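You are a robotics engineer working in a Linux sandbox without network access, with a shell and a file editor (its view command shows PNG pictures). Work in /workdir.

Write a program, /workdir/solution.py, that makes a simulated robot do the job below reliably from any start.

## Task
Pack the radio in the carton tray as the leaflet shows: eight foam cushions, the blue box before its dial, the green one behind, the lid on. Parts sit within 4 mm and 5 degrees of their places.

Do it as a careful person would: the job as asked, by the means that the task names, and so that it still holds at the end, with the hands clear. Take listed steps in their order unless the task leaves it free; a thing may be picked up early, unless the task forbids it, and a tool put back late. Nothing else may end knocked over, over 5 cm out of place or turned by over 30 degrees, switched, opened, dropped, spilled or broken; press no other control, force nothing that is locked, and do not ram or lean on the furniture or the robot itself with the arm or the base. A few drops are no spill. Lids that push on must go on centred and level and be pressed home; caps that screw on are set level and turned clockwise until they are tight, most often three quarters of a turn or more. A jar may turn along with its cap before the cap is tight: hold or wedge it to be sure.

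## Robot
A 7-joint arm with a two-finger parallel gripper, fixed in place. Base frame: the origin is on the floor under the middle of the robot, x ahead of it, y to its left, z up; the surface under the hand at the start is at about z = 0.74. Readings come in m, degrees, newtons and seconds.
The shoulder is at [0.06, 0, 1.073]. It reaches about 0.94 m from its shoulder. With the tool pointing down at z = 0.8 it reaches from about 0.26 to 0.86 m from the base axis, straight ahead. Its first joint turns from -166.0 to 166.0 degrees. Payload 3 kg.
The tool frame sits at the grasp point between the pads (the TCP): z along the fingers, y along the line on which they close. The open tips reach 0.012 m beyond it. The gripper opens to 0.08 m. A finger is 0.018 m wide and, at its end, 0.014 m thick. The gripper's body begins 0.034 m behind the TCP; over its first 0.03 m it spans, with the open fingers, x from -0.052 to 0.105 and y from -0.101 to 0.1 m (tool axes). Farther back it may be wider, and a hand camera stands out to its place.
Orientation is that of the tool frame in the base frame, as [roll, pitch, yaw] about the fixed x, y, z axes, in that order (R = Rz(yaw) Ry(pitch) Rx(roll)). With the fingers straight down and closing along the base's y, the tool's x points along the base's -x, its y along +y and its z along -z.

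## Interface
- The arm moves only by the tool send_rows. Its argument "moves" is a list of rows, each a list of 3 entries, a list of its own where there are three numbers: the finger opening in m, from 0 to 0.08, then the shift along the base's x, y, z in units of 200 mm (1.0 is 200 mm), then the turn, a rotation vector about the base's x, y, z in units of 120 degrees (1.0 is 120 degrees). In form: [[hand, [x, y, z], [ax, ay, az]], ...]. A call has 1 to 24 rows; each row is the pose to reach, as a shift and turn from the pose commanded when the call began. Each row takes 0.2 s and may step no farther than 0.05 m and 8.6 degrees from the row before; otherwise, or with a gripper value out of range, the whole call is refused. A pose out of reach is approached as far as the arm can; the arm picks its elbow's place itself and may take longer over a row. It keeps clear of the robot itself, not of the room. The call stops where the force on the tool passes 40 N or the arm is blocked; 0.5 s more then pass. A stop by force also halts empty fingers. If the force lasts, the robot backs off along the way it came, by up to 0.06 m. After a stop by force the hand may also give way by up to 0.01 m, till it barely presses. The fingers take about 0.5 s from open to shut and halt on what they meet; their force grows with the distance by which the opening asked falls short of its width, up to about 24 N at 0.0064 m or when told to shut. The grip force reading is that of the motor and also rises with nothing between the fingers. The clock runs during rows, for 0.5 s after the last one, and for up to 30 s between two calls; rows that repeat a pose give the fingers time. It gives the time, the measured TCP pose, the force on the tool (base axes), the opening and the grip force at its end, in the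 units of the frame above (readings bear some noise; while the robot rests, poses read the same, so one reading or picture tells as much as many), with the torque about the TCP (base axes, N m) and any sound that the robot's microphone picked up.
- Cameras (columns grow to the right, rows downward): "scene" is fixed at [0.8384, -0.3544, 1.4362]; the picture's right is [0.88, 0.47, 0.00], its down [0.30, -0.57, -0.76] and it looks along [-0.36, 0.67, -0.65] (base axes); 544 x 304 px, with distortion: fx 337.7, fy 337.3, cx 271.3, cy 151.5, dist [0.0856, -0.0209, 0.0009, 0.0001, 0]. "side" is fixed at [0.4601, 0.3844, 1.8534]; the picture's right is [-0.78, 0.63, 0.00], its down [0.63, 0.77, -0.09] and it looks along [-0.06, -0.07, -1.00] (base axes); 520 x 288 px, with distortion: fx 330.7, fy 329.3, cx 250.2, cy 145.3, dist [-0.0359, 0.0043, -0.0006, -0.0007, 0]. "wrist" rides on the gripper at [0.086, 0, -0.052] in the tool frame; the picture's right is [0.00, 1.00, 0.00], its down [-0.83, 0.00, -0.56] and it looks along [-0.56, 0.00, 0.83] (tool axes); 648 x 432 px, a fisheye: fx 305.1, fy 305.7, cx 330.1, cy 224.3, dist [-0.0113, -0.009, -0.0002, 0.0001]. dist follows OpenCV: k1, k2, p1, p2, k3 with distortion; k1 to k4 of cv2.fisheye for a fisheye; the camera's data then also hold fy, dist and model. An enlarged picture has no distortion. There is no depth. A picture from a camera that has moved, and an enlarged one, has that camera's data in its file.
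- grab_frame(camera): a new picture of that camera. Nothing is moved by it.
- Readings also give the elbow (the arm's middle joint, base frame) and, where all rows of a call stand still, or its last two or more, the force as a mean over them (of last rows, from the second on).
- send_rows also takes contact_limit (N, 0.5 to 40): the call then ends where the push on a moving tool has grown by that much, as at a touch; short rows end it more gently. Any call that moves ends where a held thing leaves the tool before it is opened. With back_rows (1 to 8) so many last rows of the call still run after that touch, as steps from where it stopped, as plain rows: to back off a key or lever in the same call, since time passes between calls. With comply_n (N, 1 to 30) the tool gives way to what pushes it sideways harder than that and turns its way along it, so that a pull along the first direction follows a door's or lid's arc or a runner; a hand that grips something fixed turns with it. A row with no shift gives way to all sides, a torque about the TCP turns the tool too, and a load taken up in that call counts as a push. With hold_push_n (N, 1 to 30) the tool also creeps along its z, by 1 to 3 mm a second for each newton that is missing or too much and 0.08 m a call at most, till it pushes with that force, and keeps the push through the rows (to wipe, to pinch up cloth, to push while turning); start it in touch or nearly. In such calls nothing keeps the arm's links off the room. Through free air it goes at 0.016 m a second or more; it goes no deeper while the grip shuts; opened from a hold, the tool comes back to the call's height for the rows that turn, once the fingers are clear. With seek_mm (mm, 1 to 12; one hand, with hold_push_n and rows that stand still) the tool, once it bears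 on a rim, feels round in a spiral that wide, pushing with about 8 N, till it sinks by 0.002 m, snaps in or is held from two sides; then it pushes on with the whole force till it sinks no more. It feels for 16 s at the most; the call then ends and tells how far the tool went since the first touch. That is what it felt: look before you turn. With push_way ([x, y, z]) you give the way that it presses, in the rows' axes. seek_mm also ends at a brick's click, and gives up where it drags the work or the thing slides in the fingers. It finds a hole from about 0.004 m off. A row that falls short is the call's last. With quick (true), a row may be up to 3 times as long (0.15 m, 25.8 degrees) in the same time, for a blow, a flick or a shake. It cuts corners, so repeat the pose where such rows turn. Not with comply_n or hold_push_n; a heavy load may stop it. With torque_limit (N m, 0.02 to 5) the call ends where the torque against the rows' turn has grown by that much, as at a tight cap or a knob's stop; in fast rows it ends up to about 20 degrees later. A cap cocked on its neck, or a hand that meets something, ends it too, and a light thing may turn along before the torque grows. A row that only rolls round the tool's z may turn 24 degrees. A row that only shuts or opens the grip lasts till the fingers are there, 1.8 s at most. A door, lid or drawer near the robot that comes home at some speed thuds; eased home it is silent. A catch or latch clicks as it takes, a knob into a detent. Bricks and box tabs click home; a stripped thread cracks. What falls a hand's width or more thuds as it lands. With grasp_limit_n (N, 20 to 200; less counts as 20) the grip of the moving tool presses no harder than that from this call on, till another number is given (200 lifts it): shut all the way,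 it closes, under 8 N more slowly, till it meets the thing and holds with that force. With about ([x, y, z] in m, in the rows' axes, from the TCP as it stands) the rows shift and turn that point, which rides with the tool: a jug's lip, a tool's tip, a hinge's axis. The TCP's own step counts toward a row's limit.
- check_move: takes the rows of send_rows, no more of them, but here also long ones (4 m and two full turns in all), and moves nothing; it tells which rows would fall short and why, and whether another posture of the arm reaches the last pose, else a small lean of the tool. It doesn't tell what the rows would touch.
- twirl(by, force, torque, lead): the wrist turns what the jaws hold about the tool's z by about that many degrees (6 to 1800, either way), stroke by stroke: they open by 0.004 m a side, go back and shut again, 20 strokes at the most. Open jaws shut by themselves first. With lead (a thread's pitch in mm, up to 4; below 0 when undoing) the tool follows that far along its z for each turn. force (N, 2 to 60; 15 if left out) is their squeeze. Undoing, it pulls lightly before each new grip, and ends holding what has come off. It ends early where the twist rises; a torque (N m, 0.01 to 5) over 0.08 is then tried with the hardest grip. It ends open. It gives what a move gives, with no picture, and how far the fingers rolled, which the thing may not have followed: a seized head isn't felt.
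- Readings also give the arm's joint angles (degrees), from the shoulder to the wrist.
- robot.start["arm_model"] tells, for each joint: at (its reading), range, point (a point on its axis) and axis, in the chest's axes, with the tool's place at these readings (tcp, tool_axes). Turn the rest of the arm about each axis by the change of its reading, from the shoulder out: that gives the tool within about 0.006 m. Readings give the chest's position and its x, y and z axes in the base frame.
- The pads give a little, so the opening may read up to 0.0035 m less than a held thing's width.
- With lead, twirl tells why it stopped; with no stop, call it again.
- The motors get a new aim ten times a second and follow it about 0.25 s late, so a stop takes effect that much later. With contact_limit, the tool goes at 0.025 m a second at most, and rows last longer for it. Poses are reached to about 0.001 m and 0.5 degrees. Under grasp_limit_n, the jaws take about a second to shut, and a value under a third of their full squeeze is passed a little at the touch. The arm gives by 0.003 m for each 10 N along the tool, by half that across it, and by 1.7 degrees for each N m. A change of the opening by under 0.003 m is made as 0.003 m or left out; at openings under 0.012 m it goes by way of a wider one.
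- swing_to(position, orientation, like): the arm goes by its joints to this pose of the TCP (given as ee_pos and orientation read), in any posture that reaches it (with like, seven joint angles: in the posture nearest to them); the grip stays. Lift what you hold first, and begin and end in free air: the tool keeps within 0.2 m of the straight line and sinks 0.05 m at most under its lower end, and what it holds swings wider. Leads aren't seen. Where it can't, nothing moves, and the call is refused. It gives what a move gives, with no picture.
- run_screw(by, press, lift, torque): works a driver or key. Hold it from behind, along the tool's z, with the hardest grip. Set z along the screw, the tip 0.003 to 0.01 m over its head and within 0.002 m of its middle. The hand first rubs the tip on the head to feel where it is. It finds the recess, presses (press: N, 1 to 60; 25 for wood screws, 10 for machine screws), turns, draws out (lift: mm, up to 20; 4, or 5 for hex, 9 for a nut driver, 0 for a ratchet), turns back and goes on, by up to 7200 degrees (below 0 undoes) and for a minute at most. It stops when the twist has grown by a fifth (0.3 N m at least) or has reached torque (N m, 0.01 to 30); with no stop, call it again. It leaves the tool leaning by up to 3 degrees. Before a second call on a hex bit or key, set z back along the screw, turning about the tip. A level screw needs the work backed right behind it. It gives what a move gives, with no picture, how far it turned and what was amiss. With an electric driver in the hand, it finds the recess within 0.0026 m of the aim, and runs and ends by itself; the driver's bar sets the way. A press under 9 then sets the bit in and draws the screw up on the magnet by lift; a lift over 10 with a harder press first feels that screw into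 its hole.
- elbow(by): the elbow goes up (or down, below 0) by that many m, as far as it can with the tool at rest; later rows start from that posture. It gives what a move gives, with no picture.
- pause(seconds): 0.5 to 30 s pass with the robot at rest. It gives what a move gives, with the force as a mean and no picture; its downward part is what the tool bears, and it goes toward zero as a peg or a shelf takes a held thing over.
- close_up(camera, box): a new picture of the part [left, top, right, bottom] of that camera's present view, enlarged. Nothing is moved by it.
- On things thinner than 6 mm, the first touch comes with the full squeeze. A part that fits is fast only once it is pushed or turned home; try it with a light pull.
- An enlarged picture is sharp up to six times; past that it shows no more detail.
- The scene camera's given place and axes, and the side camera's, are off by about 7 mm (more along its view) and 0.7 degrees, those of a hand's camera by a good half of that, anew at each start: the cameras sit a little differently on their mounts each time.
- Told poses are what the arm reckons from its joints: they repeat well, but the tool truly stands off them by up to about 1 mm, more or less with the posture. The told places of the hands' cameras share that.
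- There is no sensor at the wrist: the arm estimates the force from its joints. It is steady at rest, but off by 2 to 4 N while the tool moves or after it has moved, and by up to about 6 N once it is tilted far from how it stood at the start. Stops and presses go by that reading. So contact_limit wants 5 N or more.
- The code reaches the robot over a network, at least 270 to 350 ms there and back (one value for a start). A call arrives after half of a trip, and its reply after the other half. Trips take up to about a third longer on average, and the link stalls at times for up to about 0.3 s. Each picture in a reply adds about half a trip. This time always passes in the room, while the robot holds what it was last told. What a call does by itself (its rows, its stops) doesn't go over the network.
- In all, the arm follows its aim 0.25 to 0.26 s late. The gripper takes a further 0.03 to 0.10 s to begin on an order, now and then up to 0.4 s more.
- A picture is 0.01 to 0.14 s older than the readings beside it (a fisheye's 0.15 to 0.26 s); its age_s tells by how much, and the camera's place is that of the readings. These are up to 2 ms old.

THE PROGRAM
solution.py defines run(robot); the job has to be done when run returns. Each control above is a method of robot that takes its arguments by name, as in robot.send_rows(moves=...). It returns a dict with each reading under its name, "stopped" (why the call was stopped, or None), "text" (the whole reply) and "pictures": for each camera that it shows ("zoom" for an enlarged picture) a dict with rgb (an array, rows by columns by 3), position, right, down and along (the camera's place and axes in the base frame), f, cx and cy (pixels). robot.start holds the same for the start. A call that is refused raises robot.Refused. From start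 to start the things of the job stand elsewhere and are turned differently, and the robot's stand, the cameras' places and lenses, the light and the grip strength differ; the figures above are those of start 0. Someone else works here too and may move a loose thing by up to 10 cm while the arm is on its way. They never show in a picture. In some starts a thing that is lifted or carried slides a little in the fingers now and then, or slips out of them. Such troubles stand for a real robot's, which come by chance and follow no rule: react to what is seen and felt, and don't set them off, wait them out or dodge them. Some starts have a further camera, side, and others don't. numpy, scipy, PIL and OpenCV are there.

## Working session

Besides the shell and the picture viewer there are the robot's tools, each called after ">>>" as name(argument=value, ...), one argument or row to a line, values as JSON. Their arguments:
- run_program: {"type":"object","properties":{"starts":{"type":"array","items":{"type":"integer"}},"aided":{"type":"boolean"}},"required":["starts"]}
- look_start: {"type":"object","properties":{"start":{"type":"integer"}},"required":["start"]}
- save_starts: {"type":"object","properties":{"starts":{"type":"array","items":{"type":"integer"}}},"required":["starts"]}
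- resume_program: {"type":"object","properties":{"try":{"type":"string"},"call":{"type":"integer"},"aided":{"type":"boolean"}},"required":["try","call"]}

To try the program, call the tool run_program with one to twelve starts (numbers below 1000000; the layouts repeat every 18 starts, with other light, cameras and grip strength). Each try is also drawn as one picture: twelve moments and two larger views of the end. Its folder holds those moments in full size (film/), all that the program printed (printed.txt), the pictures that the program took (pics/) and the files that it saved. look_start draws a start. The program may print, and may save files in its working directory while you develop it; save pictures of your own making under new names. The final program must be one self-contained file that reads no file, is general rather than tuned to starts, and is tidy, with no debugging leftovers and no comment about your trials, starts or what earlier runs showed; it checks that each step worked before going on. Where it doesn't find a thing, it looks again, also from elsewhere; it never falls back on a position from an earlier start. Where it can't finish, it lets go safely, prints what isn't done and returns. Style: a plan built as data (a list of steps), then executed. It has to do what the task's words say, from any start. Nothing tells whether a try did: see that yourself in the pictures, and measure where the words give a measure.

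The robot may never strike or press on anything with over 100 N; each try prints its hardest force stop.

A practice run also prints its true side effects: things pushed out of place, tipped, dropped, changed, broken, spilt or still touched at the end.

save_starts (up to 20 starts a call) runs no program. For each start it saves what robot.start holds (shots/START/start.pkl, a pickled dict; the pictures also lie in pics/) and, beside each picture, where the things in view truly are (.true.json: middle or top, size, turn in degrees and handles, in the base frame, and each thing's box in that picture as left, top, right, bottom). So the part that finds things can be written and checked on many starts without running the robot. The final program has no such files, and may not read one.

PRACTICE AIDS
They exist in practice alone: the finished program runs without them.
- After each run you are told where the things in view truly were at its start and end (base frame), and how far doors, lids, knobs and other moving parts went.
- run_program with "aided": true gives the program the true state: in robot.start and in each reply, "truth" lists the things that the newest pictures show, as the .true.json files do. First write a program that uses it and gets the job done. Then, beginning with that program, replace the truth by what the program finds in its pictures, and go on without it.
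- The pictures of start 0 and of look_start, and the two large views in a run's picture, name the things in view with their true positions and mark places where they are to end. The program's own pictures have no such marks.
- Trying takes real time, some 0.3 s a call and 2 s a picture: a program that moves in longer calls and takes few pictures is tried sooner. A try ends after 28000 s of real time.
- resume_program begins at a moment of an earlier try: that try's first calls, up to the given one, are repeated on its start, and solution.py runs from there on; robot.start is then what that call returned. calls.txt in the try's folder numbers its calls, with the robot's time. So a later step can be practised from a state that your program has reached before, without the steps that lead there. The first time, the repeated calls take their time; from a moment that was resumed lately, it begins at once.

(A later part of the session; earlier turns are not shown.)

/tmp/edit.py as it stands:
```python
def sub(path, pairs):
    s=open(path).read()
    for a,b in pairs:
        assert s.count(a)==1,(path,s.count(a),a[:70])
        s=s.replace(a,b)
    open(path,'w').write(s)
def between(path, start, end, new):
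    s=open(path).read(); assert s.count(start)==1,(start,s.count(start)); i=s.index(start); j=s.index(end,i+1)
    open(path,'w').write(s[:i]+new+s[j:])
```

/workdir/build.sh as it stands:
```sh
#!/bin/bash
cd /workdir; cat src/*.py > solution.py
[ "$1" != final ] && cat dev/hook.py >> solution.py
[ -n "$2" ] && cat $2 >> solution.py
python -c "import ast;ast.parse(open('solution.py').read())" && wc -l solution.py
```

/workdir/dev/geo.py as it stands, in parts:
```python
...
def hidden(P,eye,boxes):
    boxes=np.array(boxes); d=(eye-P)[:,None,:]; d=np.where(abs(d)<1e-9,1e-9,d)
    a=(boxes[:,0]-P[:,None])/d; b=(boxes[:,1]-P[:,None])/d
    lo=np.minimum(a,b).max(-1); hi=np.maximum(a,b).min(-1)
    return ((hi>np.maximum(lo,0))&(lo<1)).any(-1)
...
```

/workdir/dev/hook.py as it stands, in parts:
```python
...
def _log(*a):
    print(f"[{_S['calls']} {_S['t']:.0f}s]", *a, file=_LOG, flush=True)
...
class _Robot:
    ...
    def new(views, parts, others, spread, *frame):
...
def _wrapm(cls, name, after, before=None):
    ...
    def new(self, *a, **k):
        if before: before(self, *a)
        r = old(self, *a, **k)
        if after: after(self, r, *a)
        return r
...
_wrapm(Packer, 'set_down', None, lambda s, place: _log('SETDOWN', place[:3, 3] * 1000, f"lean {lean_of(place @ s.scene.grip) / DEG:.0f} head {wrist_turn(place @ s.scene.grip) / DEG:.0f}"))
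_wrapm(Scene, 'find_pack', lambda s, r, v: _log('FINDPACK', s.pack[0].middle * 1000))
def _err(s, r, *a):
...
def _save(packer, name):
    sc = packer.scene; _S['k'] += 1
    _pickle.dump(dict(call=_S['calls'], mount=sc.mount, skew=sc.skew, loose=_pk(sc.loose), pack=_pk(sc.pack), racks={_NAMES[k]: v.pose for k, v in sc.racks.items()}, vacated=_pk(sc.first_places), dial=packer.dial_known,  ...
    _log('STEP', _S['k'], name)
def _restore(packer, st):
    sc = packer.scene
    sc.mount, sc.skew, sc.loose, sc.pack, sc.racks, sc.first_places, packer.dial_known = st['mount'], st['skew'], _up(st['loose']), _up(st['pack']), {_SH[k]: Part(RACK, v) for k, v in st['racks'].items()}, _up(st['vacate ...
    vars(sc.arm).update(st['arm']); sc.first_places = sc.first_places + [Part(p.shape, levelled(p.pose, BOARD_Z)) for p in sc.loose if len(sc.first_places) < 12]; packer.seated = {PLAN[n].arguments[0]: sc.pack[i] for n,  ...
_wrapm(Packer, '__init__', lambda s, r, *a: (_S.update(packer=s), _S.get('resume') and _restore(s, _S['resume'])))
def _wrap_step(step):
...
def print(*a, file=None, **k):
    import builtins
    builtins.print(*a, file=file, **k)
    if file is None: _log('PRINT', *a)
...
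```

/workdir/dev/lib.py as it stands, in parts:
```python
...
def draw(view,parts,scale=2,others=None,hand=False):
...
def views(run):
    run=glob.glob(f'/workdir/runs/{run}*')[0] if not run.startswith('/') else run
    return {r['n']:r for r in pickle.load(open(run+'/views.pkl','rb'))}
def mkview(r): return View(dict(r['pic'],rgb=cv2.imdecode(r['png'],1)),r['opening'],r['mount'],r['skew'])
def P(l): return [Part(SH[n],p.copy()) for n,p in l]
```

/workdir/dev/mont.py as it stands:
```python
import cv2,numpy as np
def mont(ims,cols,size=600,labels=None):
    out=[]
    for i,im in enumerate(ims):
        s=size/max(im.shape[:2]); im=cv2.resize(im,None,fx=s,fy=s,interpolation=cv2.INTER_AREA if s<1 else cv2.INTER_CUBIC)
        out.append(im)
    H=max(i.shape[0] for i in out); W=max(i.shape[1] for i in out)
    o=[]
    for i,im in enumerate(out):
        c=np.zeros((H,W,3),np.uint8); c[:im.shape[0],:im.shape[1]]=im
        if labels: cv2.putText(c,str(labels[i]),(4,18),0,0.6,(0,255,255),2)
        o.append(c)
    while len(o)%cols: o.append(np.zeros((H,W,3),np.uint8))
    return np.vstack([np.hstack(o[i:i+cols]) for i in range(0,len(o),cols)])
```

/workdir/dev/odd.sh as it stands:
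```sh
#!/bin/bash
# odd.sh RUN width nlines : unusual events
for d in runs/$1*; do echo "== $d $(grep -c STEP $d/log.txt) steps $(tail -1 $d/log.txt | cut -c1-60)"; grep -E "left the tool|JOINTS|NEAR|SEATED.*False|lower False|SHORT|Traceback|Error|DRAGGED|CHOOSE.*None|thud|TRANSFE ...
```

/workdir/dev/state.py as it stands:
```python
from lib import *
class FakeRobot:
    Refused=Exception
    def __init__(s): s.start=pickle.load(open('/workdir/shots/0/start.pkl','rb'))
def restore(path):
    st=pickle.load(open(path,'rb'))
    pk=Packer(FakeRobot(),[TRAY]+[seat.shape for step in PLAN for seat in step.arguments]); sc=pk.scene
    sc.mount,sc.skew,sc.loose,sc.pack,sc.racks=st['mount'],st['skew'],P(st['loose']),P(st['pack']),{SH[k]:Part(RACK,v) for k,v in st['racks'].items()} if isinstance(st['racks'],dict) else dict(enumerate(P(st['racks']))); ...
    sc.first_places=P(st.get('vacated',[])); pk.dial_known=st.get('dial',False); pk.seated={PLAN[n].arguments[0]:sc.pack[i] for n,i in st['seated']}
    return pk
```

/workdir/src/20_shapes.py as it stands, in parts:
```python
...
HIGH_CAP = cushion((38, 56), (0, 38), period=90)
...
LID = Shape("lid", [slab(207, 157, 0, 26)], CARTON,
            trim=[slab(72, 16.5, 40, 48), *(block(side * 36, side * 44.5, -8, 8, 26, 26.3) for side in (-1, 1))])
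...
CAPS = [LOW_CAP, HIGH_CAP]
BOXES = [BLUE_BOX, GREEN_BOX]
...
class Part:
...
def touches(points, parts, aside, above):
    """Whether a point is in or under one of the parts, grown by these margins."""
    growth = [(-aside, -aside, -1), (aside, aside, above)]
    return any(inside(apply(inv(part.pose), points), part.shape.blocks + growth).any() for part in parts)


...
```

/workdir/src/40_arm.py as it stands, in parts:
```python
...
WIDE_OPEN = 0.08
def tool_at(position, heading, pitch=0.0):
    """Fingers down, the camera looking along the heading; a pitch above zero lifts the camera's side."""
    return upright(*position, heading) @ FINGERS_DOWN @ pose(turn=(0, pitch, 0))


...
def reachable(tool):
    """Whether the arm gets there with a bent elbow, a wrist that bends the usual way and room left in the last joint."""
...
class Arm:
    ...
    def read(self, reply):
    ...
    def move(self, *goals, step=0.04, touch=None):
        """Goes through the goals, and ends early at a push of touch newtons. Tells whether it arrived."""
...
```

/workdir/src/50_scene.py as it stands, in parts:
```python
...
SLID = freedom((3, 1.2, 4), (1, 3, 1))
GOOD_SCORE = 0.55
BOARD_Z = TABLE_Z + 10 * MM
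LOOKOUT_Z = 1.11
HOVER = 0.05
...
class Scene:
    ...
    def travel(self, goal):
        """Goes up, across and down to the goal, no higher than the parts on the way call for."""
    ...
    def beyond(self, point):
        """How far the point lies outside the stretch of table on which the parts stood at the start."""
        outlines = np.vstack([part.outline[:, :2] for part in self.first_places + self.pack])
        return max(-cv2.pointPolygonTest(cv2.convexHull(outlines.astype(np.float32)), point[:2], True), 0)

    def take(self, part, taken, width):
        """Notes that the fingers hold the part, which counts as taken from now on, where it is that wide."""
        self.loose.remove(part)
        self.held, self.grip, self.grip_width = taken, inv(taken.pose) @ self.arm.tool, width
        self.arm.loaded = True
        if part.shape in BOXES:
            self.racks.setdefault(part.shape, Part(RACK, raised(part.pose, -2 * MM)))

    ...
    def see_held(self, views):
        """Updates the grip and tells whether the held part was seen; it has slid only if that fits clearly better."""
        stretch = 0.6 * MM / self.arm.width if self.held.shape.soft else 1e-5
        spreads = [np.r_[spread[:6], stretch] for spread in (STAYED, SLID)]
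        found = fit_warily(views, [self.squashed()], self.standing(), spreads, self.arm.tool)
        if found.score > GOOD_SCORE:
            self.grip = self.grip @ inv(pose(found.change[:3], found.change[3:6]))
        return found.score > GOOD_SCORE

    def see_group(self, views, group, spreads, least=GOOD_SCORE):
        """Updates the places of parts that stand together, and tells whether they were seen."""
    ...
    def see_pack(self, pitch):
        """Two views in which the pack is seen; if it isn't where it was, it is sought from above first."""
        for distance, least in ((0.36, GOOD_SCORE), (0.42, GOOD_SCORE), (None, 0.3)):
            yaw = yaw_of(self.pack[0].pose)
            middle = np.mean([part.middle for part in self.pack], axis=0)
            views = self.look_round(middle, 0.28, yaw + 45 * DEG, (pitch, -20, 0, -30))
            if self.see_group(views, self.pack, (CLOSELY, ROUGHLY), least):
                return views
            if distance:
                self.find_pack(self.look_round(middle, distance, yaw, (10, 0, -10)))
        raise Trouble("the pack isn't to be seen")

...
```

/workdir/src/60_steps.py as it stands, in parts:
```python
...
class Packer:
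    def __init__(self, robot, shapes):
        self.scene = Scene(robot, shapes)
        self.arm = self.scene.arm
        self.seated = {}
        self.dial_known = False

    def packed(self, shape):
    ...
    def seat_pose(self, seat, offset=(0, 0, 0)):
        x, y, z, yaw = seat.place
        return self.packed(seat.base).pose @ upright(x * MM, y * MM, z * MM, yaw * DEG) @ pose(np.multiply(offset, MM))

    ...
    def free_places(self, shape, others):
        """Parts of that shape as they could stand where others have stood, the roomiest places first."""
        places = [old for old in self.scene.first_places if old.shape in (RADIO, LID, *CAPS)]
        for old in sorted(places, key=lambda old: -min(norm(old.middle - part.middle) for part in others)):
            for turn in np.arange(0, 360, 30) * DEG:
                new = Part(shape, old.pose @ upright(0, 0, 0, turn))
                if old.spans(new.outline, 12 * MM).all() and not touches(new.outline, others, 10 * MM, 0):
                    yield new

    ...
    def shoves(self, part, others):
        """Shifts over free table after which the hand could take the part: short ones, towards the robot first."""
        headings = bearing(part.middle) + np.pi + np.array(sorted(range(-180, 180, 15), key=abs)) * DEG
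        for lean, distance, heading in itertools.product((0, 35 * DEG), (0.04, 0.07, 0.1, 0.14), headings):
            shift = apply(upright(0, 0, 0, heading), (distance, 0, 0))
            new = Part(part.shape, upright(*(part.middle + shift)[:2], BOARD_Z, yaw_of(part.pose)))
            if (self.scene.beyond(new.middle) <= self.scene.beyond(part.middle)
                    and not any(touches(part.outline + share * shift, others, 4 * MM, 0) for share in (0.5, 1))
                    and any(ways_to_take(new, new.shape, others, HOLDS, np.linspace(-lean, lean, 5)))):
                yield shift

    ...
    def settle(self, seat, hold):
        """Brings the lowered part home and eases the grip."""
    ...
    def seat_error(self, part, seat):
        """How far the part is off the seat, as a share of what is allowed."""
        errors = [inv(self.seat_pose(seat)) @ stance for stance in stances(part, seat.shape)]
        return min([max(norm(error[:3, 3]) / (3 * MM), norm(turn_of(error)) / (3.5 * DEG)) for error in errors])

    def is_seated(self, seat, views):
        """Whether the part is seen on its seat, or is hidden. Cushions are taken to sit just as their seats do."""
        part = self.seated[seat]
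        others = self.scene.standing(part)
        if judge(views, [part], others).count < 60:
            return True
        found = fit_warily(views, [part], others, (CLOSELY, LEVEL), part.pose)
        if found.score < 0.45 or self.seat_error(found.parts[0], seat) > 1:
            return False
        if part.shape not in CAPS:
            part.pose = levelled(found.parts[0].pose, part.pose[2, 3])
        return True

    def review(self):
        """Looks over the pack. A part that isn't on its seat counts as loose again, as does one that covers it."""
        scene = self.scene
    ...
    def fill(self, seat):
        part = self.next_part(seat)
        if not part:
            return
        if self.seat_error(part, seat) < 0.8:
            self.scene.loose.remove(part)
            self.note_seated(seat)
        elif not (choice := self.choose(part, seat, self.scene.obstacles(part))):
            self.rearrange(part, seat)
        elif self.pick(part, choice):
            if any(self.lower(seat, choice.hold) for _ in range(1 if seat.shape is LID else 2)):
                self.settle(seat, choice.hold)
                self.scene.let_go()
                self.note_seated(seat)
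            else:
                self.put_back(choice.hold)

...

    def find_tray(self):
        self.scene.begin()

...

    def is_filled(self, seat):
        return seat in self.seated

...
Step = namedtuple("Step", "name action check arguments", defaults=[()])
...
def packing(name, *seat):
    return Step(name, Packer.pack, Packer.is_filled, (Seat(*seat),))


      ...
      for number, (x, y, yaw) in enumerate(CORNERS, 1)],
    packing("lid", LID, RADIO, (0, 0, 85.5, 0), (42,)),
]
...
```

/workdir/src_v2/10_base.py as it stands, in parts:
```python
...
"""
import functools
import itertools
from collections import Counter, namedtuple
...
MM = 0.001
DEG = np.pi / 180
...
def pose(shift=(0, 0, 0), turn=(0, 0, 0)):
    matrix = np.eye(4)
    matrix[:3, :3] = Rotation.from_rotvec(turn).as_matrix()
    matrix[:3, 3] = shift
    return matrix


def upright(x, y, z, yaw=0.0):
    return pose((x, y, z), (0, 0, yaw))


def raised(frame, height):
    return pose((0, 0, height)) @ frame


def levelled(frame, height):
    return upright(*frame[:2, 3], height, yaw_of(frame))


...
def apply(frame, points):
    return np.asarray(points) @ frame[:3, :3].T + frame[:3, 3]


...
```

View /workdir/v/a.png

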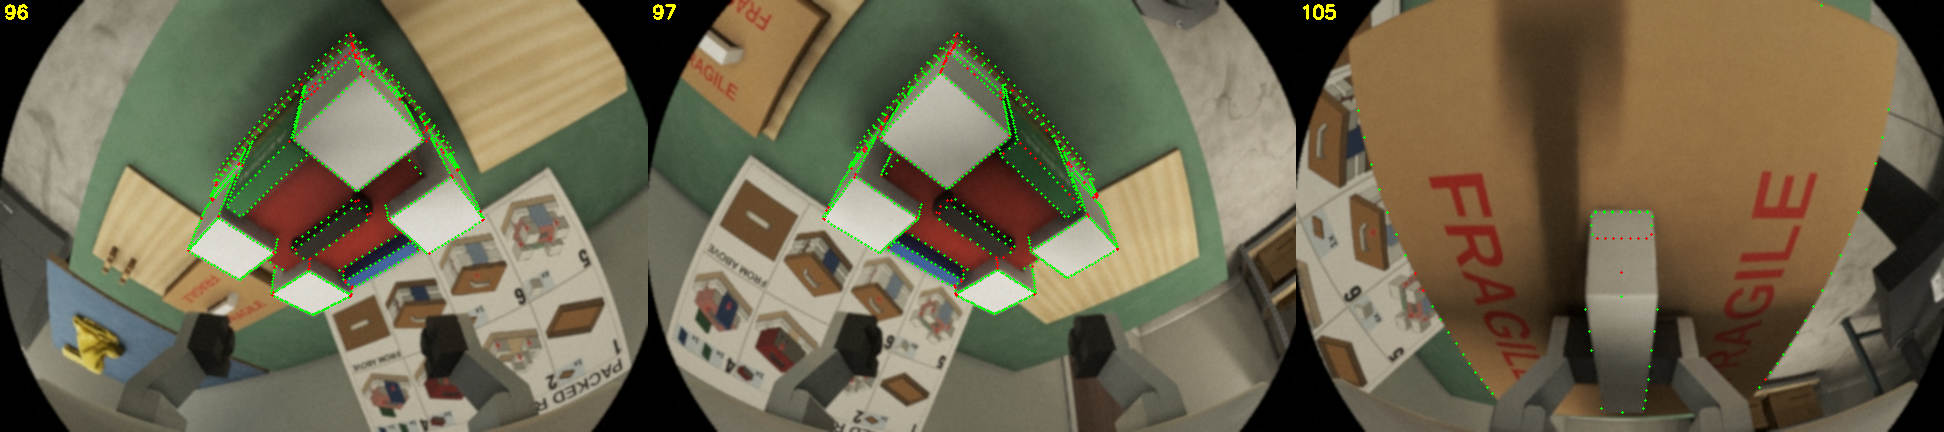

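View /workdir/runs/029_start34/film.png

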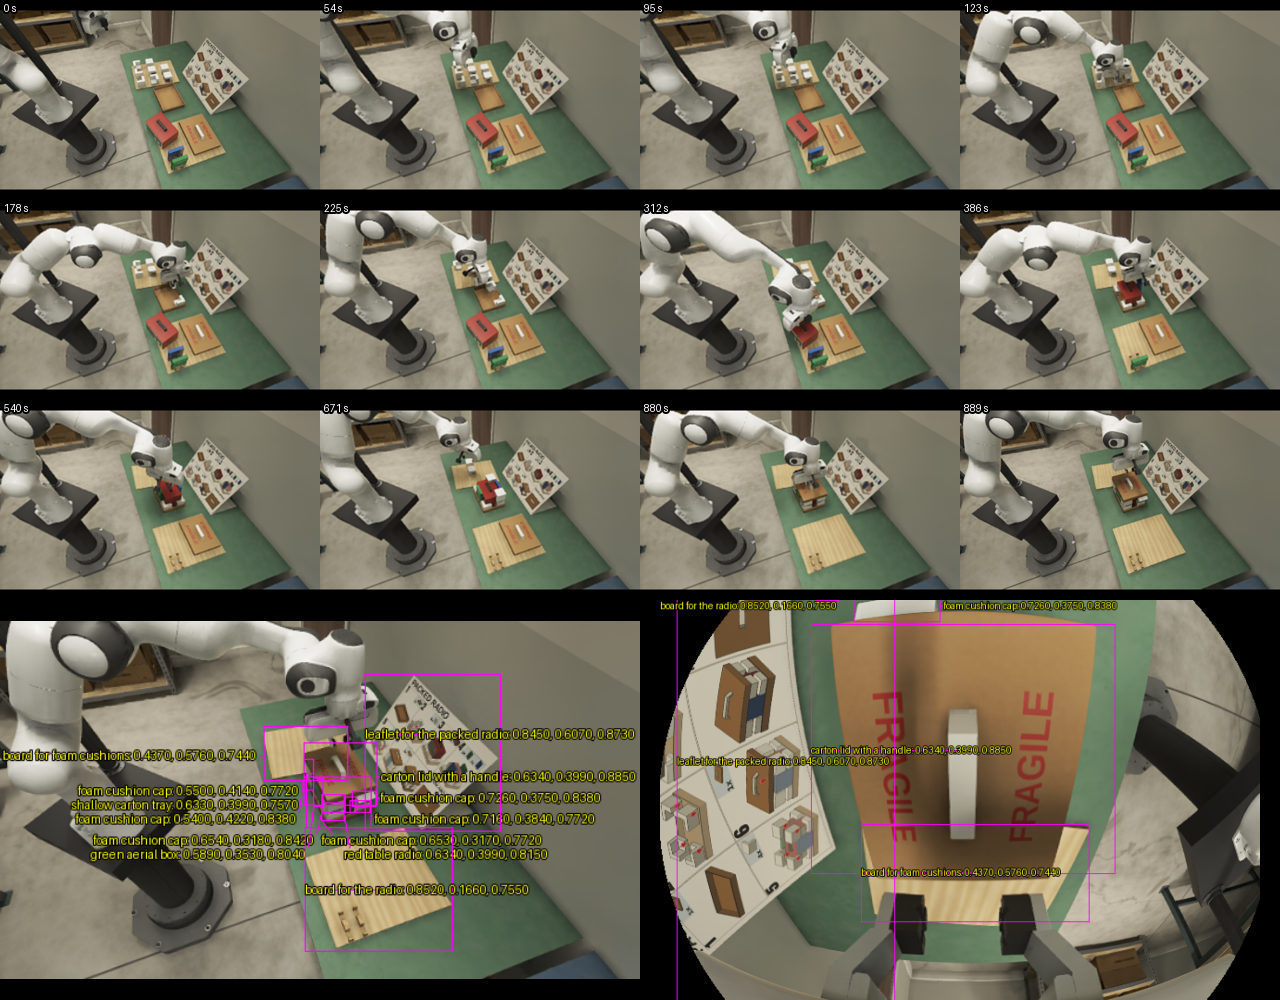

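```bash
cd /workdir; f(){ awk -v a=$2 -v b=$3 '{n=substr($1,2)+0} n>=a&&n<=b' runs/$1/log.txt | grep -v "  err" | sed -E 's/^\[([0-9]+) [0-9]+s\] +/\1 /; s/ +/ /g' | cut -c1-170; }; f 029_start27 160 175; echo; f 029_start27 212 240; echo; f 029_start38 64 82; cat > dev/part.sh <<'E'
#!/bin/bash
awk -v a=$2 -v b=$3 '{n=substr($1,2)+0} n>=a&&n<=b' /workdir/runs/$1/log.txt | grep -v "  err" | sed -E 's/^\[([0-9]+) [0-9]+s\] +/\1 /; s/ +/ /g' | cut -c1-${4:-170}
E
chmod +x dev/part.sh
python - <<'E'
import re,glob,numpy as np
for d in sorted(glob.glob('/workdir/runs/02[489]_*')):
    log=open(d+'/log.txt').read()
    m=re.split(r'STEP \d+ lid',log)
    if len(m)<2: continue
    L=re.findall(r'is_seated highx1 \S+ moved \[([^\]]*)\]',m[0])[-4:]
    print(d[-12:],[ [float(x) for x in l.split()[:2]] for l in L], re.findall(r'lid ([\d./T]+)\n',log))
E
```

```text
162 fingers 0 -> 16.0 F [-1.2 -0.5 2.2]
166 v56 see_held radiox1 0.79/108 moved [-2.2 0.3 0.4][-0.7 -1.1 0.3] vs [ 2.7 2.2 -0.7] yaw -0.5 tilt 1.3/0
166 v56 see_group trayx5 0.64/173 moved [ 0.3 -0.3 -0.2][ 0. -0.1 0.1] vs [ 0.5 -0.7 -0.4] yaw -0.1 tilt 0.1/0
168 STOP row 1: touch [616.1 339.5 903.5] F [-0.9, -1.8, -5.6] w 0.016
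169 lower False [ 0.1 -0.1 47.4][-0. 0.1 0.1] [-1.3 0.1 -5.8]
172 v57 see_held radiox1 0.81/110 moved [ 2.3 0.4 -0.3][ 0.7 2.8 -0.6] vs [ 0.8 -0.7 -0.6] yaw 0.6 tilt 3.0/3
172 v57 see_group trayx5 0.78/104 moved [ 0.2 0.3 -0. ][ 0. -0.1 0. ] vs [ 0.4 -0.4 -0.2] yaw -0.1 tilt 0.1/0
174 STOP row 3: touch [617.9 341. 867.4] F [-1.1, -1.0, -3.9] w 0.016
174 lower True [-0.3 -0.6 1.9][-0.2 0.1 -0.3] [-1.1 -1. -3.9]

212 v68+69 inspect greenx1 0.77/258 moved [-1. -2.7 6.7][ 0.2 -0.1 0.5] vs [-1. -1.2 0.1] yaw 0.8 tilt 0.1/0
212 v68+69 inspect greenx1 0.77/258 moved [-0. -0. 0.][ 0. -0. 0.] vs [-1. -1.2 0.1] yaw 0.8 tilt 0.0/0
212 CHOOSE green (0, 64.5, -18, 180) ((0, 0, 97), 'head -5 pitch -10')
214 v70 pick greenx1 0.90/89 moved [ 0.6 -0.4 -0.1][-0.1 -0. -0.1] vs [-0.4 -1.1 -0. ] yaw 0.8 tilt 0.1/0
217 fingers 0 -> 14.6 F [-0.2 0. 1.3]
221 v71 see_held greenx1 0.88/79 moved [-0.1 0.4 -0.2][-0.2 0. -0.4] 
221 v71 see_group trayx7 0.84/245 moved [ 0.2 -0.4 0.1][-0. -0. 0.1] vs [ 0.6 -0.4 -0.1] yaw -0.1 tilt 0.0/0
224 v72 see_held greenx1 0.50/74 moved [-0. -0.1 0. ][ 0.1 0. -0. ] 
225 lower False [ 0.1 -0.6 102.8][-0.1 -0.2 -0.2] [-1.6 -2.7 -0.6]
228 v73 see_held greenx1 0.75/79 moved [-0. 0. -0.1][ 0. 0. -0.] 
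228 v73 see_group trayx7 0.84/247 moved [-0.1 0. -0.1][-0.1 -0. -0. ] vs [ 0.5 -0.5 -0.3] yaw -0.2 tilt 0.1/0
231 v74 see_held greenx1 0.48/74 moved [-0. 0.3 -0.1][ 0.1 0. -0. ] 
232 lower False [ 0.6 0.1 103.2][-0.1 -0.2 -0.1] [-0.4 0. -1.1]
232 SETDOWN [492.7 484.6 750. ] lean 10 head -41
235 v75 see_held greenx1 0.90/80 moved [-0.1 0.1 -0.1][-0. 0. 0.] 
237 STOP row 1: touch [493.8 484.8 859.1] F [-0.4, -0.8, 2.0] w 0.0146

64 v25 pick lowx1 0.75/152 moved [0.1 0.1 0.3][-0. 0. -0.1] vs [-1.3 -1.4 -0.1] yaw 0.2 tilt 0.2/0
67 fingers 0 -> 7.8 F [ 1.5 1.6 -1.3]
71 v26 see_held lowx1 0.75/96 moved [ 2.2 1.1 -4.3][0.8 1.2 0.1] 
71 v26 see_group trayx2 0.87/133 moved [-0.3 -0.1 0.5][ 0.1 -0.1 -0. ] vs [-0.2 -1.4 0.3] yaw -0.5 tilt 0.1/0
73 STOP row 2: touch [633.9 474.1 796.1] F [0.9, -0.7, -1.0] w 0.0075
74 lower False [ 0. 0. 38.][-0.1 -0. 0. ] [-0.3 0.2 0.4]
77 v27 see_held lowx1 0.73/94 moved [0. 0.7 0. ][ 0.6 -0. 0.1] 
77 v27 see_group trayx2 0.88/122 moved [-0.1 -0.1 0.5][ 0.1 -0.1 -0. ] vs [-0. -1.4 0.3] yaw -0.5 tilt 0.1/0
79 STOP row 2: touch [634.6 474.7 795.8] F [0.5, 0.3, -0.2] w 0.0075
80 lower False [ 0.2 -0.3 38.5][ 0.1 0.2 -0.1] [-0.1 0.1 -1.1]
80 SETDOWN [434.8 493.9 750. ] lean 2 head 65
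/024_start12 [[-1.0, -0.0], [-0.3, -1.0], [-0.4, -0.1], [0.1, -0.2]] []
/024_start13 [[-1.0, -0.4], [-0.2, -0.2], [0.1, -0.0], [-0.6, -0.0]] []
/024_start16 [[-1.3, 0.1], [-0.6, -0.4], [-1.0, -0.2], [-0.1, -0.5]] []
s/024_start7 [[-0.1, -0.1], [-0.0, -0.4], [-0.5, -0.1], [0.0, 0.1]] []
s/024_start9 [[-0.1, -0.1], [-0.0, -0.2], [-0.6, -0.0], [-0.0, -0.0]] []
/028_start10 [[-0.3, -0.8], [0.2, 0.4], [-0.5, -0.2], [-0.2, -0.6]] ['2.0/0']
/029_start22 [[-0.5, -0.2], [-0.0, -0.1], [-0.7, -1.0], [-0.0, -0.2]] ['2.2/1']
/029_start25 [[-0.1, -0.2], [-0.1, -0.2], [-0.2, -0.2], [-0.2, -0.0]] ['1.0/0']
/029_start27 [[-0.1, -0.3], [-0.4, -0.0], [-0.7, -0.3], [-0.2, -0.0]] ['2.2/0']
/029_start29 [[-0.1, -0.1], [0.1, -0.0], [0.0, -0.2], [-0.1, 0.1]] ['1.0/0']
/029_start33 [[-0.4, -0.3], [-0.1, -0.3], [-0.4, -0.1], [-0.1, -0.1]] ['1.0/0']
/029_start34 [[-0.2, -0.0], [-0.4, -0.1], [-0.4, -0.1], [0.1, -2.3]] ['13.0/0']
/029_start38 [[-0.5, -0.2], [0.1, -0.2], [-1.5, -0.3], [-0.2, -0.2]] ['1.4/0']
```

```bash
cd /workdir; dev/part.sh 029_start38 56 100 | grep -v is_seated; python - <<'E'
import sys; sys.path.insert(0,'dev')
from lib import *
R=views('029_start38'); ims=[]
for n in (26,):
    r=R[n]; v=mkview(r); f=r['fits'][0]
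    for k in ('parts','found'):
        ims.append(draw(v,P(f[k]),2)[200:800,300:1000])
    print([ (x['name'],x['centre'],x['tilt']) for x in r['truth'] if 'cap' in x['name']], P(f['parts'])[0].middle,P(f['found'])[0].middle)
R=views('029_start27'); r=R[72]; v=mkview(r); ims.append(draw(v,P(r['fits'][0]['found']),2)[200:800,300:1000])
cv2.imwrite('v/a.png',np.hstack(ims))
E
```

```text
58 v21+22 see_group trayx2 0.80/721 moved [-0.4 -0.5 -0.2][-0.2 -0.1 0.1] vs [-0.4 -1.3 -0.4] yaw -0.5 tilt 0.2/0
58 STEP 3 low cushion 2
62 v23+24 inspect lowx1 0.74/405 moved [ 5.2 1.2 -3.5][-0.4 -0.4 -0.2] vs [-1.1 -1.4 -0.4] yaw 0.3 tilt 0.6/0
62 v23+24 inspect lowx1 0.74/405 moved [-0.1 0.1 -0. ][-0.1 -0.1 -0.1] vs [-1.1 -1.4 -0.4] yaw 0.3 tilt 0.2/0
62 CHOOSE low (71, -46, 3.7, 90) ((-19, 10, 38), 'head -56 pitch 0')
64 v25 pick lowx1 0.75/152 moved [0.1 0.1 0.3][-0. 0. -0.1] vs [-1.3 -1.4 -0.1] yaw 0.2 tilt 0.2/0
67 fingers 0 -> 7.8 F [ 1.5 1.6 -1.3]
71 v26 see_held lowx1 0.75/96 moved [ 2.2 1.1 -4.3][0.8 1.2 0.1] 
71 v26 see_group trayx2 0.87/133 moved [-0.3 -0.1 0.5][ 0.1 -0.1 -0. ] vs [-0.2 -1.4 0.3] yaw -0.5 tilt 0.1/0
73 STOP row 2: touch [633.9 474.1 796.1] F [0.9, -0.7, -1.0] w 0.0075
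74 lower False [ 0. 0. 38.][-0.1 -0. 0. ] [-0.3 0.2 0.4]
77 v27 see_held lowx1 0.73/94 moved [0. 0.7 0. ][ 0.6 -0. 0.1] 
77 v27 see_group trayx2 0.88/122 moved [-0.1 -0.1 0.5][ 0.1 -0.1 -0. ] vs [-0. -1.4 0.3] yaw -0.5 tilt 0.1/0
79 STOP row 2: touch [634.6 474.7 795.8] F [0.5, 0.3, -0.2] w 0.0075
80 lower False [ 0.2 -0.3 38.5][ 0.1 0.2 -0.1] [-0.1 0.1 -1.1]
80 SETDOWN [434.8 493.9 750. ] lean 2 head 65
83 v28 see_held lowx1 0.72/91 moved [-0.1 0.3 -0.1][ 0.1 -0. 0.1] 
85 STOP row 1: touch [449.1 511.9 800.7] F [1.2, 0.4, -0.7] w 0.0075
92 v29+30 see_group trayx2 0.80/715 moved [ 0.5 -0.1 -0.3][-0.2 -0.1 0. ] vs [-0.4 -1.1 -0.5] yaw -0.5 tilt 0.2/0
92 STEP 4 low cushion 2
96 v31+32 inspect lowx1 0.73/406 moved [-4.3 -3.2 -6.3][ 0. 0.5 -0.3] vs [-0.7 -1.1 -0.5] yaw 0.0 tilt 0.5/0
96 v31+32 inspect lowx1 0.73/406 moved [ 0.2 -0. -0.1][0. 0.1 0.1] vs [-0.7 -1.1 -0.6] yaw 0.1 tilt 0.1/0
96 CHOOSE low (71, -46, 3.7, 90) ((10, -19, 38), 'head -27 pitch 0')
98 v33 pick lowx1 0.76/152 moved [0.6 0.1 0.1][0. 0. 0.2] vs [-0.8 -1.6 -0.5] yaw 0.3 tilt 0.1/0
[('foam cushion cap', [0.236, 0.566, 0.777], 0), ('foam cushion cap', [0.298, 0.498, 0.777], 0), ('foam cushion cap', [0.618, 0.462, 0.81], 5), ('foam cushion cap', [0.739, 0.395, 0.772], 0), ('foam cushion cap', [0.372, 0.565, 0.777], 90), ('foam cushion cap', [0.31, 0.633, 0.777], 90), ('foam cushion cap', [0.445, 0.633, 0.777], 90), ('foam cushion cap', [0.507, 0.565, 0.777], 90)] [0.62 0.47 0.81] [0.62 0.47 0.81]
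```

View /workdir/v/a.png

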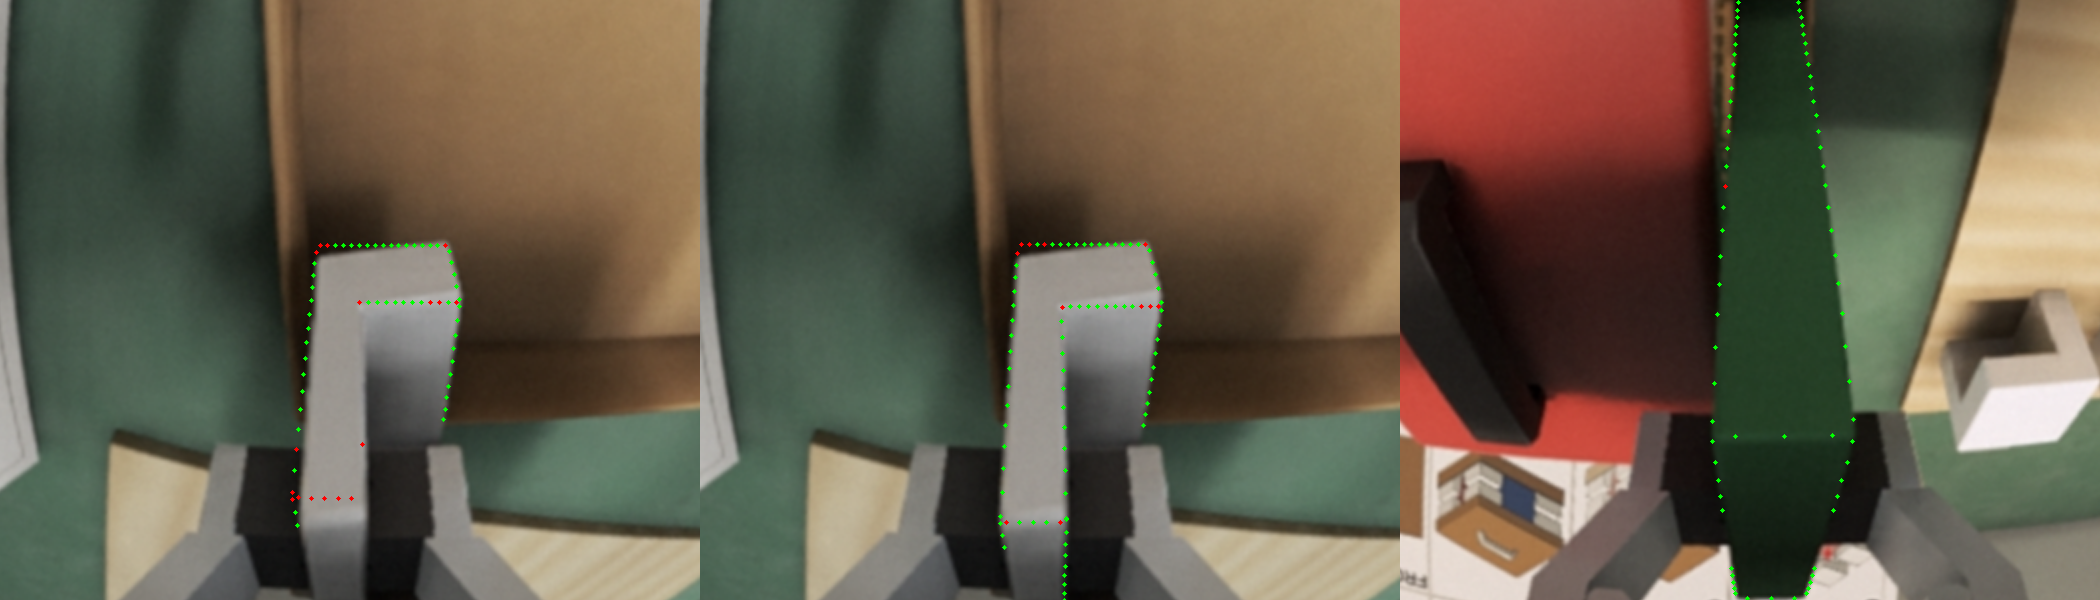

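```bash
cd /workdir; cat > /tmp/e5.py <<'E'
import sys; sys.path.insert(0,'/tmp')
from edit import *
sub('src/10_base.py',[("import functools\n","import contextlib\n")])
sub('src/10_base.py',[("import contextlib\n","import contextlib\nimport functools\n")])
p='src/50_scene.py'
s=open(p).read().replace('first_places','places'); open(p,'w').write(s)
sub(p,[('''        return found.score > GOOD_SCORE

    def see_group''','''        return found.score > POOR_SCORE

    def see_group'''),
("GOOD_SCORE = 0.55\n","GOOD_SCORE, POOR_SCORE = 0.55, 0.3\n"),
("(None, 0.3)):","(None, POOR_SCORE)):"),
('''        if part.shape in BOXES:
            self.racks''','''        if part.shape is LID and part.pose[2, 3] < BOARD_Z + 5 * MM:
            self.places.append(Part(LID, levelled(part.pose, BOARD_Z)))
        if part.shape in BOXES:
            self.racks'''),
("on which the parts stood at the start.","on which parts have stood."),
])
p='src/60_steps.py'
s=open(p).read().replace('first_places','places'); open(p,'w').write(s)
sub(p,[('''                self.settle(seat, choice.hold)
''','''                with contextlib.suppress(Dropped):
                    self.settle(seat, choice.hold)
'''),
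('''        self.dial_known = False
''','''        self.tucks = Counter()
        self.dial_known = False
'''),
('''        """Whether the part is seen on its seat, or is hidden. Cushions are taken to sit just as their seats do."""
''','''        """Whether the part is seen on its seat, or is hidden. A cushion seen very near its seat counts as on it."""
'''),
('''        if part.shape not in CAPS:
            part.pose = levelled(found.parts[0].pose, part.pose[2, 3])
        return True
''','''        part.pose = levelled(found.parts[0].pose, part.pose[2, 3])
        if part.shape in CAPS and self.seat_error(part, seat) < 0.3:
            part.pose = self.seat_pose(seat)
        return True
'''),
('''    def find_tray(self):''','''    def proud_sides(self):
        """The high cushions' sides on which the lid would catch, each as a seat and a frame whose x points inward."""
        sides = [(seat, self.seat_pose(seat) @ upright(0, 0, 0, turn * DEG)) for seat in self.seated
                 for turn in (0, 90) if seat.shape is HIGH_CAP and self.tucks[seat] < 3]
        return [(seat, side) for seat, side in sides
                if apply(inv(side), self.seated[seat].outline)[:, 0].min() < -29.2 * MM]

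    def tuck(self):
        """Pushes a high cushion up to the radio with the side of the shut fingers."""
        scene, arm = self.scene, self.arm
        seat, side = self.proud_sides()[0]
        self.tucks[seat] += 1
        ways = [[side @ tool_at(np.array([-37 - gap, 0, 48]) * MM, heading) for gap in (7, -0.7)]
                for heading in (0, np.pi)]
        outside, home = min(ways, key=awkwardness)
        arm.opening = 0
        if reachable(outside) and scene.travel(raised(outside, 0.035)):
            if arm.move(outside, touch=6):
                arm.move(home, step=0.001)
                self.seated[seat].pose = self.seat_pose(seat)
            arm.move(outside, raised(outside, HOVER), step=0.01)
        arm.opening = WIDE_OPEN
        self.review()

    def find_tray(self):'''),
('''    def is_filled(self, seat):''','''    def is_tight(self):
        return not self.proud_sides()

    def is_filled(self, seat):'''),
('''    packing("lid",''','''    Step("tuck in the cushions", Packer.tuck, Packer.is_tight),
    packing("lid",'''),
])
for p in ('dev/hook.py','dev/state.py','dev/t13.py'):
    s=open(p).read().replace('first_places','places'); open(p,'w').write(s)
sub('dev/hook.py',[("_wrapm(Scene, 'find_pack',","_wrapm(Packer, 'tuck', None, lambda s: _log('TUCK', [(seat.place, round(apply(inv(side), s.seated[seat].outline)[:, 0].min() / MM + 28, 1)) for seat, side in s.proud_sides()]))\n_wrapm(Scene, 'find_pack',")])
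E
python /tmp/e5.py; sed -i 's/FINDPACK|/FINDPACK|TUCK|/' dev/odd.sh; grep -n "places" src/*.py | cut -c1-150; grep STEP runs/029_start34/log.txt | tail -3
```

```text
src/30_vision.py:14:    places = pixels.reshape(-1, pixels.shape[-2], 2).astype(np.float32)
src/30_vision.py:15:    values = cv2.remap(image, places, None, cv2.INTER_LINEAR, borderMode=cv2.BORDER_REPLICATE)
src/30_vision.py:229:    places = np.dstack([x, y, np.full_like(x, level)])
src/30_vision.py:231:    above = sample(blurred, view.project(places))
src/30_vision.py:232:    shown = view.shows(places.reshape(-1, 3)).reshape(x.shape).astype(np.float32)
src/30_vision.py:282:        places = tries[:, None, :3] + points @ turns
src/30_vision.py:285:            rays = view.camera[:3, 3] - places
src/30_vision.py:287:            pixels = view.project(places)
src/30_vision.py:288:            ways = unit(view.project(places + MM * along @ turns) - pixels)
src/50_scene.py:14:# Rounds of places to look from, as degrees round the robot and metres from it.
src/50_scene.py:57:        self.loose, self.pack, self.places, self.racks = [], [], [], {}
src/50_scene.py:136:        """Looks over the table, each time from other places, until no part is missing."""
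src/50_scene.py:193:            self.places = [Part(part.shape, levelled(part.pose, BOARD_Z)) for part in self.loose]
src/50_scene.py:197:        outlines = np.vstack([part.outline[:, :2] for part in self.places + self.pack])
src/50_scene.py:206:            self.places.append(Part(LID, levelled(part.pose, BOARD_Z)))
src/50_scene.py:234:        """Updates the places of parts that stand together, and tells whether they were seen."""
src/60_steps.py:78:def way_to(part, places, others):
src/60_steps.py:79:    """The least awkward way to take the part and one of the places, the earlier the better, to set it down at."""
src/60_steps.py:80:    shape = places[0].shape if places else part.shape
src/60_steps.py:85:               for cost, choice in zip(costs, choices) for rank, new in enumerate(places)]
src/60_steps.py:118:    def free_places(self, shape, others):
src/60_steps.py:119:        """Parts of that shape as they could stand where others have stood, the roomiest places first."""
src/60_steps.py:120:        places = [old for old in self.scene.places if old.shape in (RADIO, LID, *CAPS)]
src/60_steps.py:121:        for old in sorted(places, key=lambda old: -min(norm(old.middle - part.middle) for part in others)):
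src/60_steps.py:134:        goals = [new for new in self.free_places(seat.shape, others) if self.choose(new, seat, others)]
src/60_steps.py:137:            stopovers = (new for new in self.free_places(part.shape, others) if way_to(new, goals, others))
src/60_steps.py:248:        places = [new.pose for new in self.free_places(scene.held.shape, others)
src/60_steps.py:250:        if not places:
src/60_steps.py:252:        self.set_down(min(places, key=lambda place: norm(place @ scene.grip - self.arm.aim)))
src/60_steps.py:292:            way = way_to(part, list(self.free_places(part.shape, others)), others)
[312 734s] STEP 15 high cushion 4
[340 803s] STEP 16 lid
[352 840s] STEP 17 lid
```

```bash
cd /workdir; python - <<'E'
import sys; sys.path.insert(0,'/tmp')
from edit import *
sub('src/60_steps.py',[("others, 4 * MM, 0) for share in (0.5, 1))","others, share * 8 * MM, 0) for share in (0.5, 1))"),("not touches(new.outline, others, 10 * MM, 0):","not touches(new.outline, others, 7 * MM, 0):")])
sub('dev/hook.py',[("_S.get('resume') and _restore(s, _S['resume'])))","_S.get('resume') and (_restore(s, _S['resume']), _S.get('review') and s.review())))")])
E
cat > /tmp/x.py <<'E'
RESUME='/workdir/runs/029_start34/state16.pkl'; _S['review']=True
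E
./build.sh dev /tmp/x.py
```

```text
1574 solution.py
```

>>> resume_program(
  try="029_start34",
  call=340,
  aided=true,
)

```text
start 34: the program ran to its end; ended at 942 s after 56 calls; force stops 0; side effects: none; picture: runs/030_start34/film.png
truly, at the start (base frame, m): shallow carton tray middle [0.633, 0.4, 0.757], turned -44.0 degrees; foam cushion cap middle [0.286, 0.572, 0.777], turned -51.0 degrees; foam cushion cap middle [0.344, 0.5, 0.777], turned 39.0 degrees; foam cushion cap middle [0.402, 0.429, 0.777], turned 129.0 degrees; foam cushion cap middle [0.479, 0.492, 0.777], turned -141.0 degrees; foam cushion cap middle [0.421, 0.564, 0.777], turned 171.0 degrees; foam cushion cap middle [0.363, 0.635, 0.777], turned -95.0 degrees; foam cushion cap middle [0.499, 0.627, 0.777], turned -3.0 degrees; foam cushion cap middle [0.557, 0.555, 0.777], turned 83.0 degrees; red table radio middle [0.706, 0.138, 0.802], turned -28.0 degrees; blue lead box middle [0.827, 0.042, 0.811], turned 45.0 degrees; green aerial box middle [0.858, 0.011, 0.811], turned 45.0 degrees; carton lid with a handle middle [0.898, 0.226, 0.773], turned -45.0 degrees
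truly, at the end (base frame, m): shallow carton tray middle [0.633, 0.399, 0.757], turned -43.0 degrees; foam cushion cap middle [0.653, 0.317, 0.772], turned 47.0 degrees; foam cushion cap middle [0.55, 0.414, 0.772], turned -43.0 degrees; foam cushion cap middle [0.613, 0.481, 0.772], turned -133.0 degrees; foam cushion cap middle [0.716, 0.384, 0.772], turned 137.0 degrees; foam cushion cap middle [0.551, 0.415, 0.842], turned 2.0 degrees; foam cushion cap middle [0.654, 0.318, 0.842], turned 96.0 degrees; foam cushion cap middle [0.613, 0.481, 0.842], turned -93.0 degrees; foam cushion cap middle [0.716, 0.384, 0.842], turned -179.0 degrees; red table radio middle [0.634, 0.399, 0.815], turned 137.0 degrees; blue lead box middle [0.677, 0.446, 0.804], turned 137.0 degrees; green aerial box middle [0.589, 0.353, 0.804], turned 137.0 degrees; carton lid with a handle middle [0.633, 0.398, 0.872], turned 137.0 degrees; board for the radio middle [0.852, 0.166, 0.755], turned -45.0 degrees; leaflet for the packed radio middle [0.845, 0.607, 0.873], turned -44.0 degrees; board for foam cushions middle [0.437, 0.576, 0.744], turned -51.0 degrees
```

```bash
cd /workdir; dev/part.sh 030_start34 0 100 150 | grep -vE "blue|green|inspect"
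```

```text
5 v1+2 see_group trayx12 0.72/1815 moved [ 0. -0. 0.3][-0. 0.1 0. ] vs [ 0.4 -0.5 0.1] yaw -0.2 tilt 0.1/0
5 v1+2 see_group radiox5 0.74/1066 moved [ 0.1 -0. 0.3][-0.1 0.1 -0. ] vs [-0.4 -0.5 0.2] yaw -0.3 tilt 0.1/0
5 v1+2 is_seated highx1 0.77/221 moved [-0.3 -0.2 0.2][-0.1 0. 0.3] vs [-0.2 -0.8 -0.1] yaw 32.0 tilt 0.1/90
5 v1+2 is_seated highx1 0.77/209 moved [-0.4 -0.2 0.2][-0.1 0.2 0.3] vs [ 0.5 -0.3 -0.1] yaw 21.0 tilt 0.2/90
5 v1+2 is_seated highx1 0.80/281 moved [-0.3 -0. 0.3][0.1 0. 0.7] vs [ 0.3 -1.2 0. ] yaw 27.5 tilt 0.1/90
5 v1+2 is_seated highx1 0.80/272 moved [ 0.2 -2.5 0.2][-0.1 -0.1 -0.3] vs [ 0.5 -1. -0.1] yaw 40.4 tilt 0.1/90
5 STEP 1 tuck in the cushions
14 v3+4 see_group trayx12 0.76/1816 moved [-0. -0. 0.1][-0.1 -0. 0. ] vs [ 0.4 -0.4 -0.1] yaw -0.2 tilt 0.1/0
14 v3+4 see_group radiox5 0.78/1065 moved [-0.1 -0.2 0. ][-0.3 -0. -0. ] vs [-0.2 -0.4 -0.1] yaw -0.2 tilt 0.3/0
14 v3+4 is_seated highx1 0.77/221 moved [-0.3 0. 0.1][-0.1 0. 0.1] vs [ 0.8 -0.9 -0.2] yaw 21.9 tilt 0.1/90
14 v3+4 is_seated highx1 0.78/214 moved [-0.4 -0.2 0. ][-0.1 0.2 0.2] vs [ 0.6 -1.2 -0.3] yaw 10.0 tilt 0.2/90
14 v3+4 is_seated highx1 0.79/270 moved [-0.5 -0.1 0.2][0.1 0. 0.7] vs [ 0.2 -1.1 -0.1] yaw 12.5 tilt 0.1/90
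14 v3+4 is_seated highx1 0.80/272 moved [-0.1 -0.3 0.1][-0. -0.1 -0.2] vs [ 0. -0.7 -0.2] yaw 28.6 tilt 0.1/90
14 STEP 2 lid
18 CHOOSE lid (0, 0, 85.5, 0) None
18 DRAGGED from lid [898.3 225.9 761.7] tilt 0
20 STOP row 1: touch [808.2 238.3 787.1] F [0.3, 1.5, 0.4] w 0.0
22 DRAGGED to [798.3 225.7 761.7] lean 0
27 v7+8 see_group trayx12 0.75/1809 moved [ 0.1 -0.1 0.2][-0.1 -0.1 0. ] vs [ 0.4 -0.3 0. ] yaw -0.2 tilt 0.1/0
27 v7+8 see_group radiox5 0.78/1065 moved [-0. 0. 0.3][-0.2 -0. -0. ] vs [-0.2 -0.4 0.2] yaw -0.3 tilt 0.2/0
27 v7+8 is_seated highx1 0.77/210 moved [-0. -0.1 0.2][-0.1 -0. -0. ] vs [ 0.8 -0.6 -0.1] yaw 21.7 tilt 0.1/90
27 v7+8 is_seated highx1 0.78/241 moved [-0.3 -0. 0.3][-0.1 0.1 0.2] vs [ 0.8 -1.3 0. ] yaw 10.0 tilt 0.2/90
27 v7+8 is_seated highx1 0.78/281 moved [-0.4 -0.1 0.4][0.2 0. 0.7] vs [ 0.4 -1.1 0.1] yaw 12.5 tilt 0.2/90
27 v7+8 is_seated highx1 0.78/283 moved [-0.1 -0.3 0.4][ 0. -0.1 -0.4] vs [-0. -0.6 0.1] yaw 28.4 tilt 0.1/90
27 STEP 3 lid
31 CHOOSE lid (0, 0, 85.5, 0) ((0, 0, 30), 'head -107 pitch 0')
34 v11 pick lidx1 0.83/110 moved [-0.1 0. 0.2][-0.1 0.1 0. ] vs [ 0.6 -1.1 -0. ] yaw 0.4 tilt 0.2/0
37 fingers 0 -> 16.0 F [0.9 1.5 1.9]
42 v12 see_held lidx1 0.76/83 moved [ 1.3 -0.7 -0.4][0. 0.1 0.2] vs [ 1.2 -0.3 0.7] yaw -0.1 tilt 0.3/0
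44 STOP row 3: touch [632.9 398.6 889.2] F [0.3, 0.4, 1.1] w 0.016
44 lower True [-0.8 -0.1 3.5][-0. 0.2 0. ] [0.3 0.4 1.1]
49 elbow JOINTS [102.9, 18.5, -60.0, 132.3, -17.0, 17.2, 61.0] [0.0978, 0.152, 1.36]
53 v13+14 see_group trayx13 0.70/1290 moved [0. 0. 0.1][-0.2 -0.3 0.2] vs [ 0.3 -0. -0.1] yaw -0.0 tilt 0.3/0
53 v13+14 see_group radiox5 0.70/248 moved [-0.1 -0.2 -0.6][-0. -0. -0.1] vs [-0.1 -0.3 -0.7] yaw -0.2 tilt 0.1/0
53 v13+14 is_seated highx1 0.76/89 moved [-0.6 -0.4 0.1][ 0. 0. -0.2] vs [ 0.2 -1.1 -0.2] yaw 44.6 tilt 0.0/90
53 v13+14 is_seated highx1 0.71/90 moved [-0.2 -0.4 -0.2][-0. 0. -0.] vs [ 0.2 -0.6 -0.5] yaw 40.8 tilt 0.0/90
53 v13+14 is_seated lidx1 0.68/432 moved [-1. 0.5 0.4][-0.2 -0. 0.2] vs [ 1. -0.6 -0.4] yaw 0.2 tilt 0.2/0
54 END real 109 cpu 12
```

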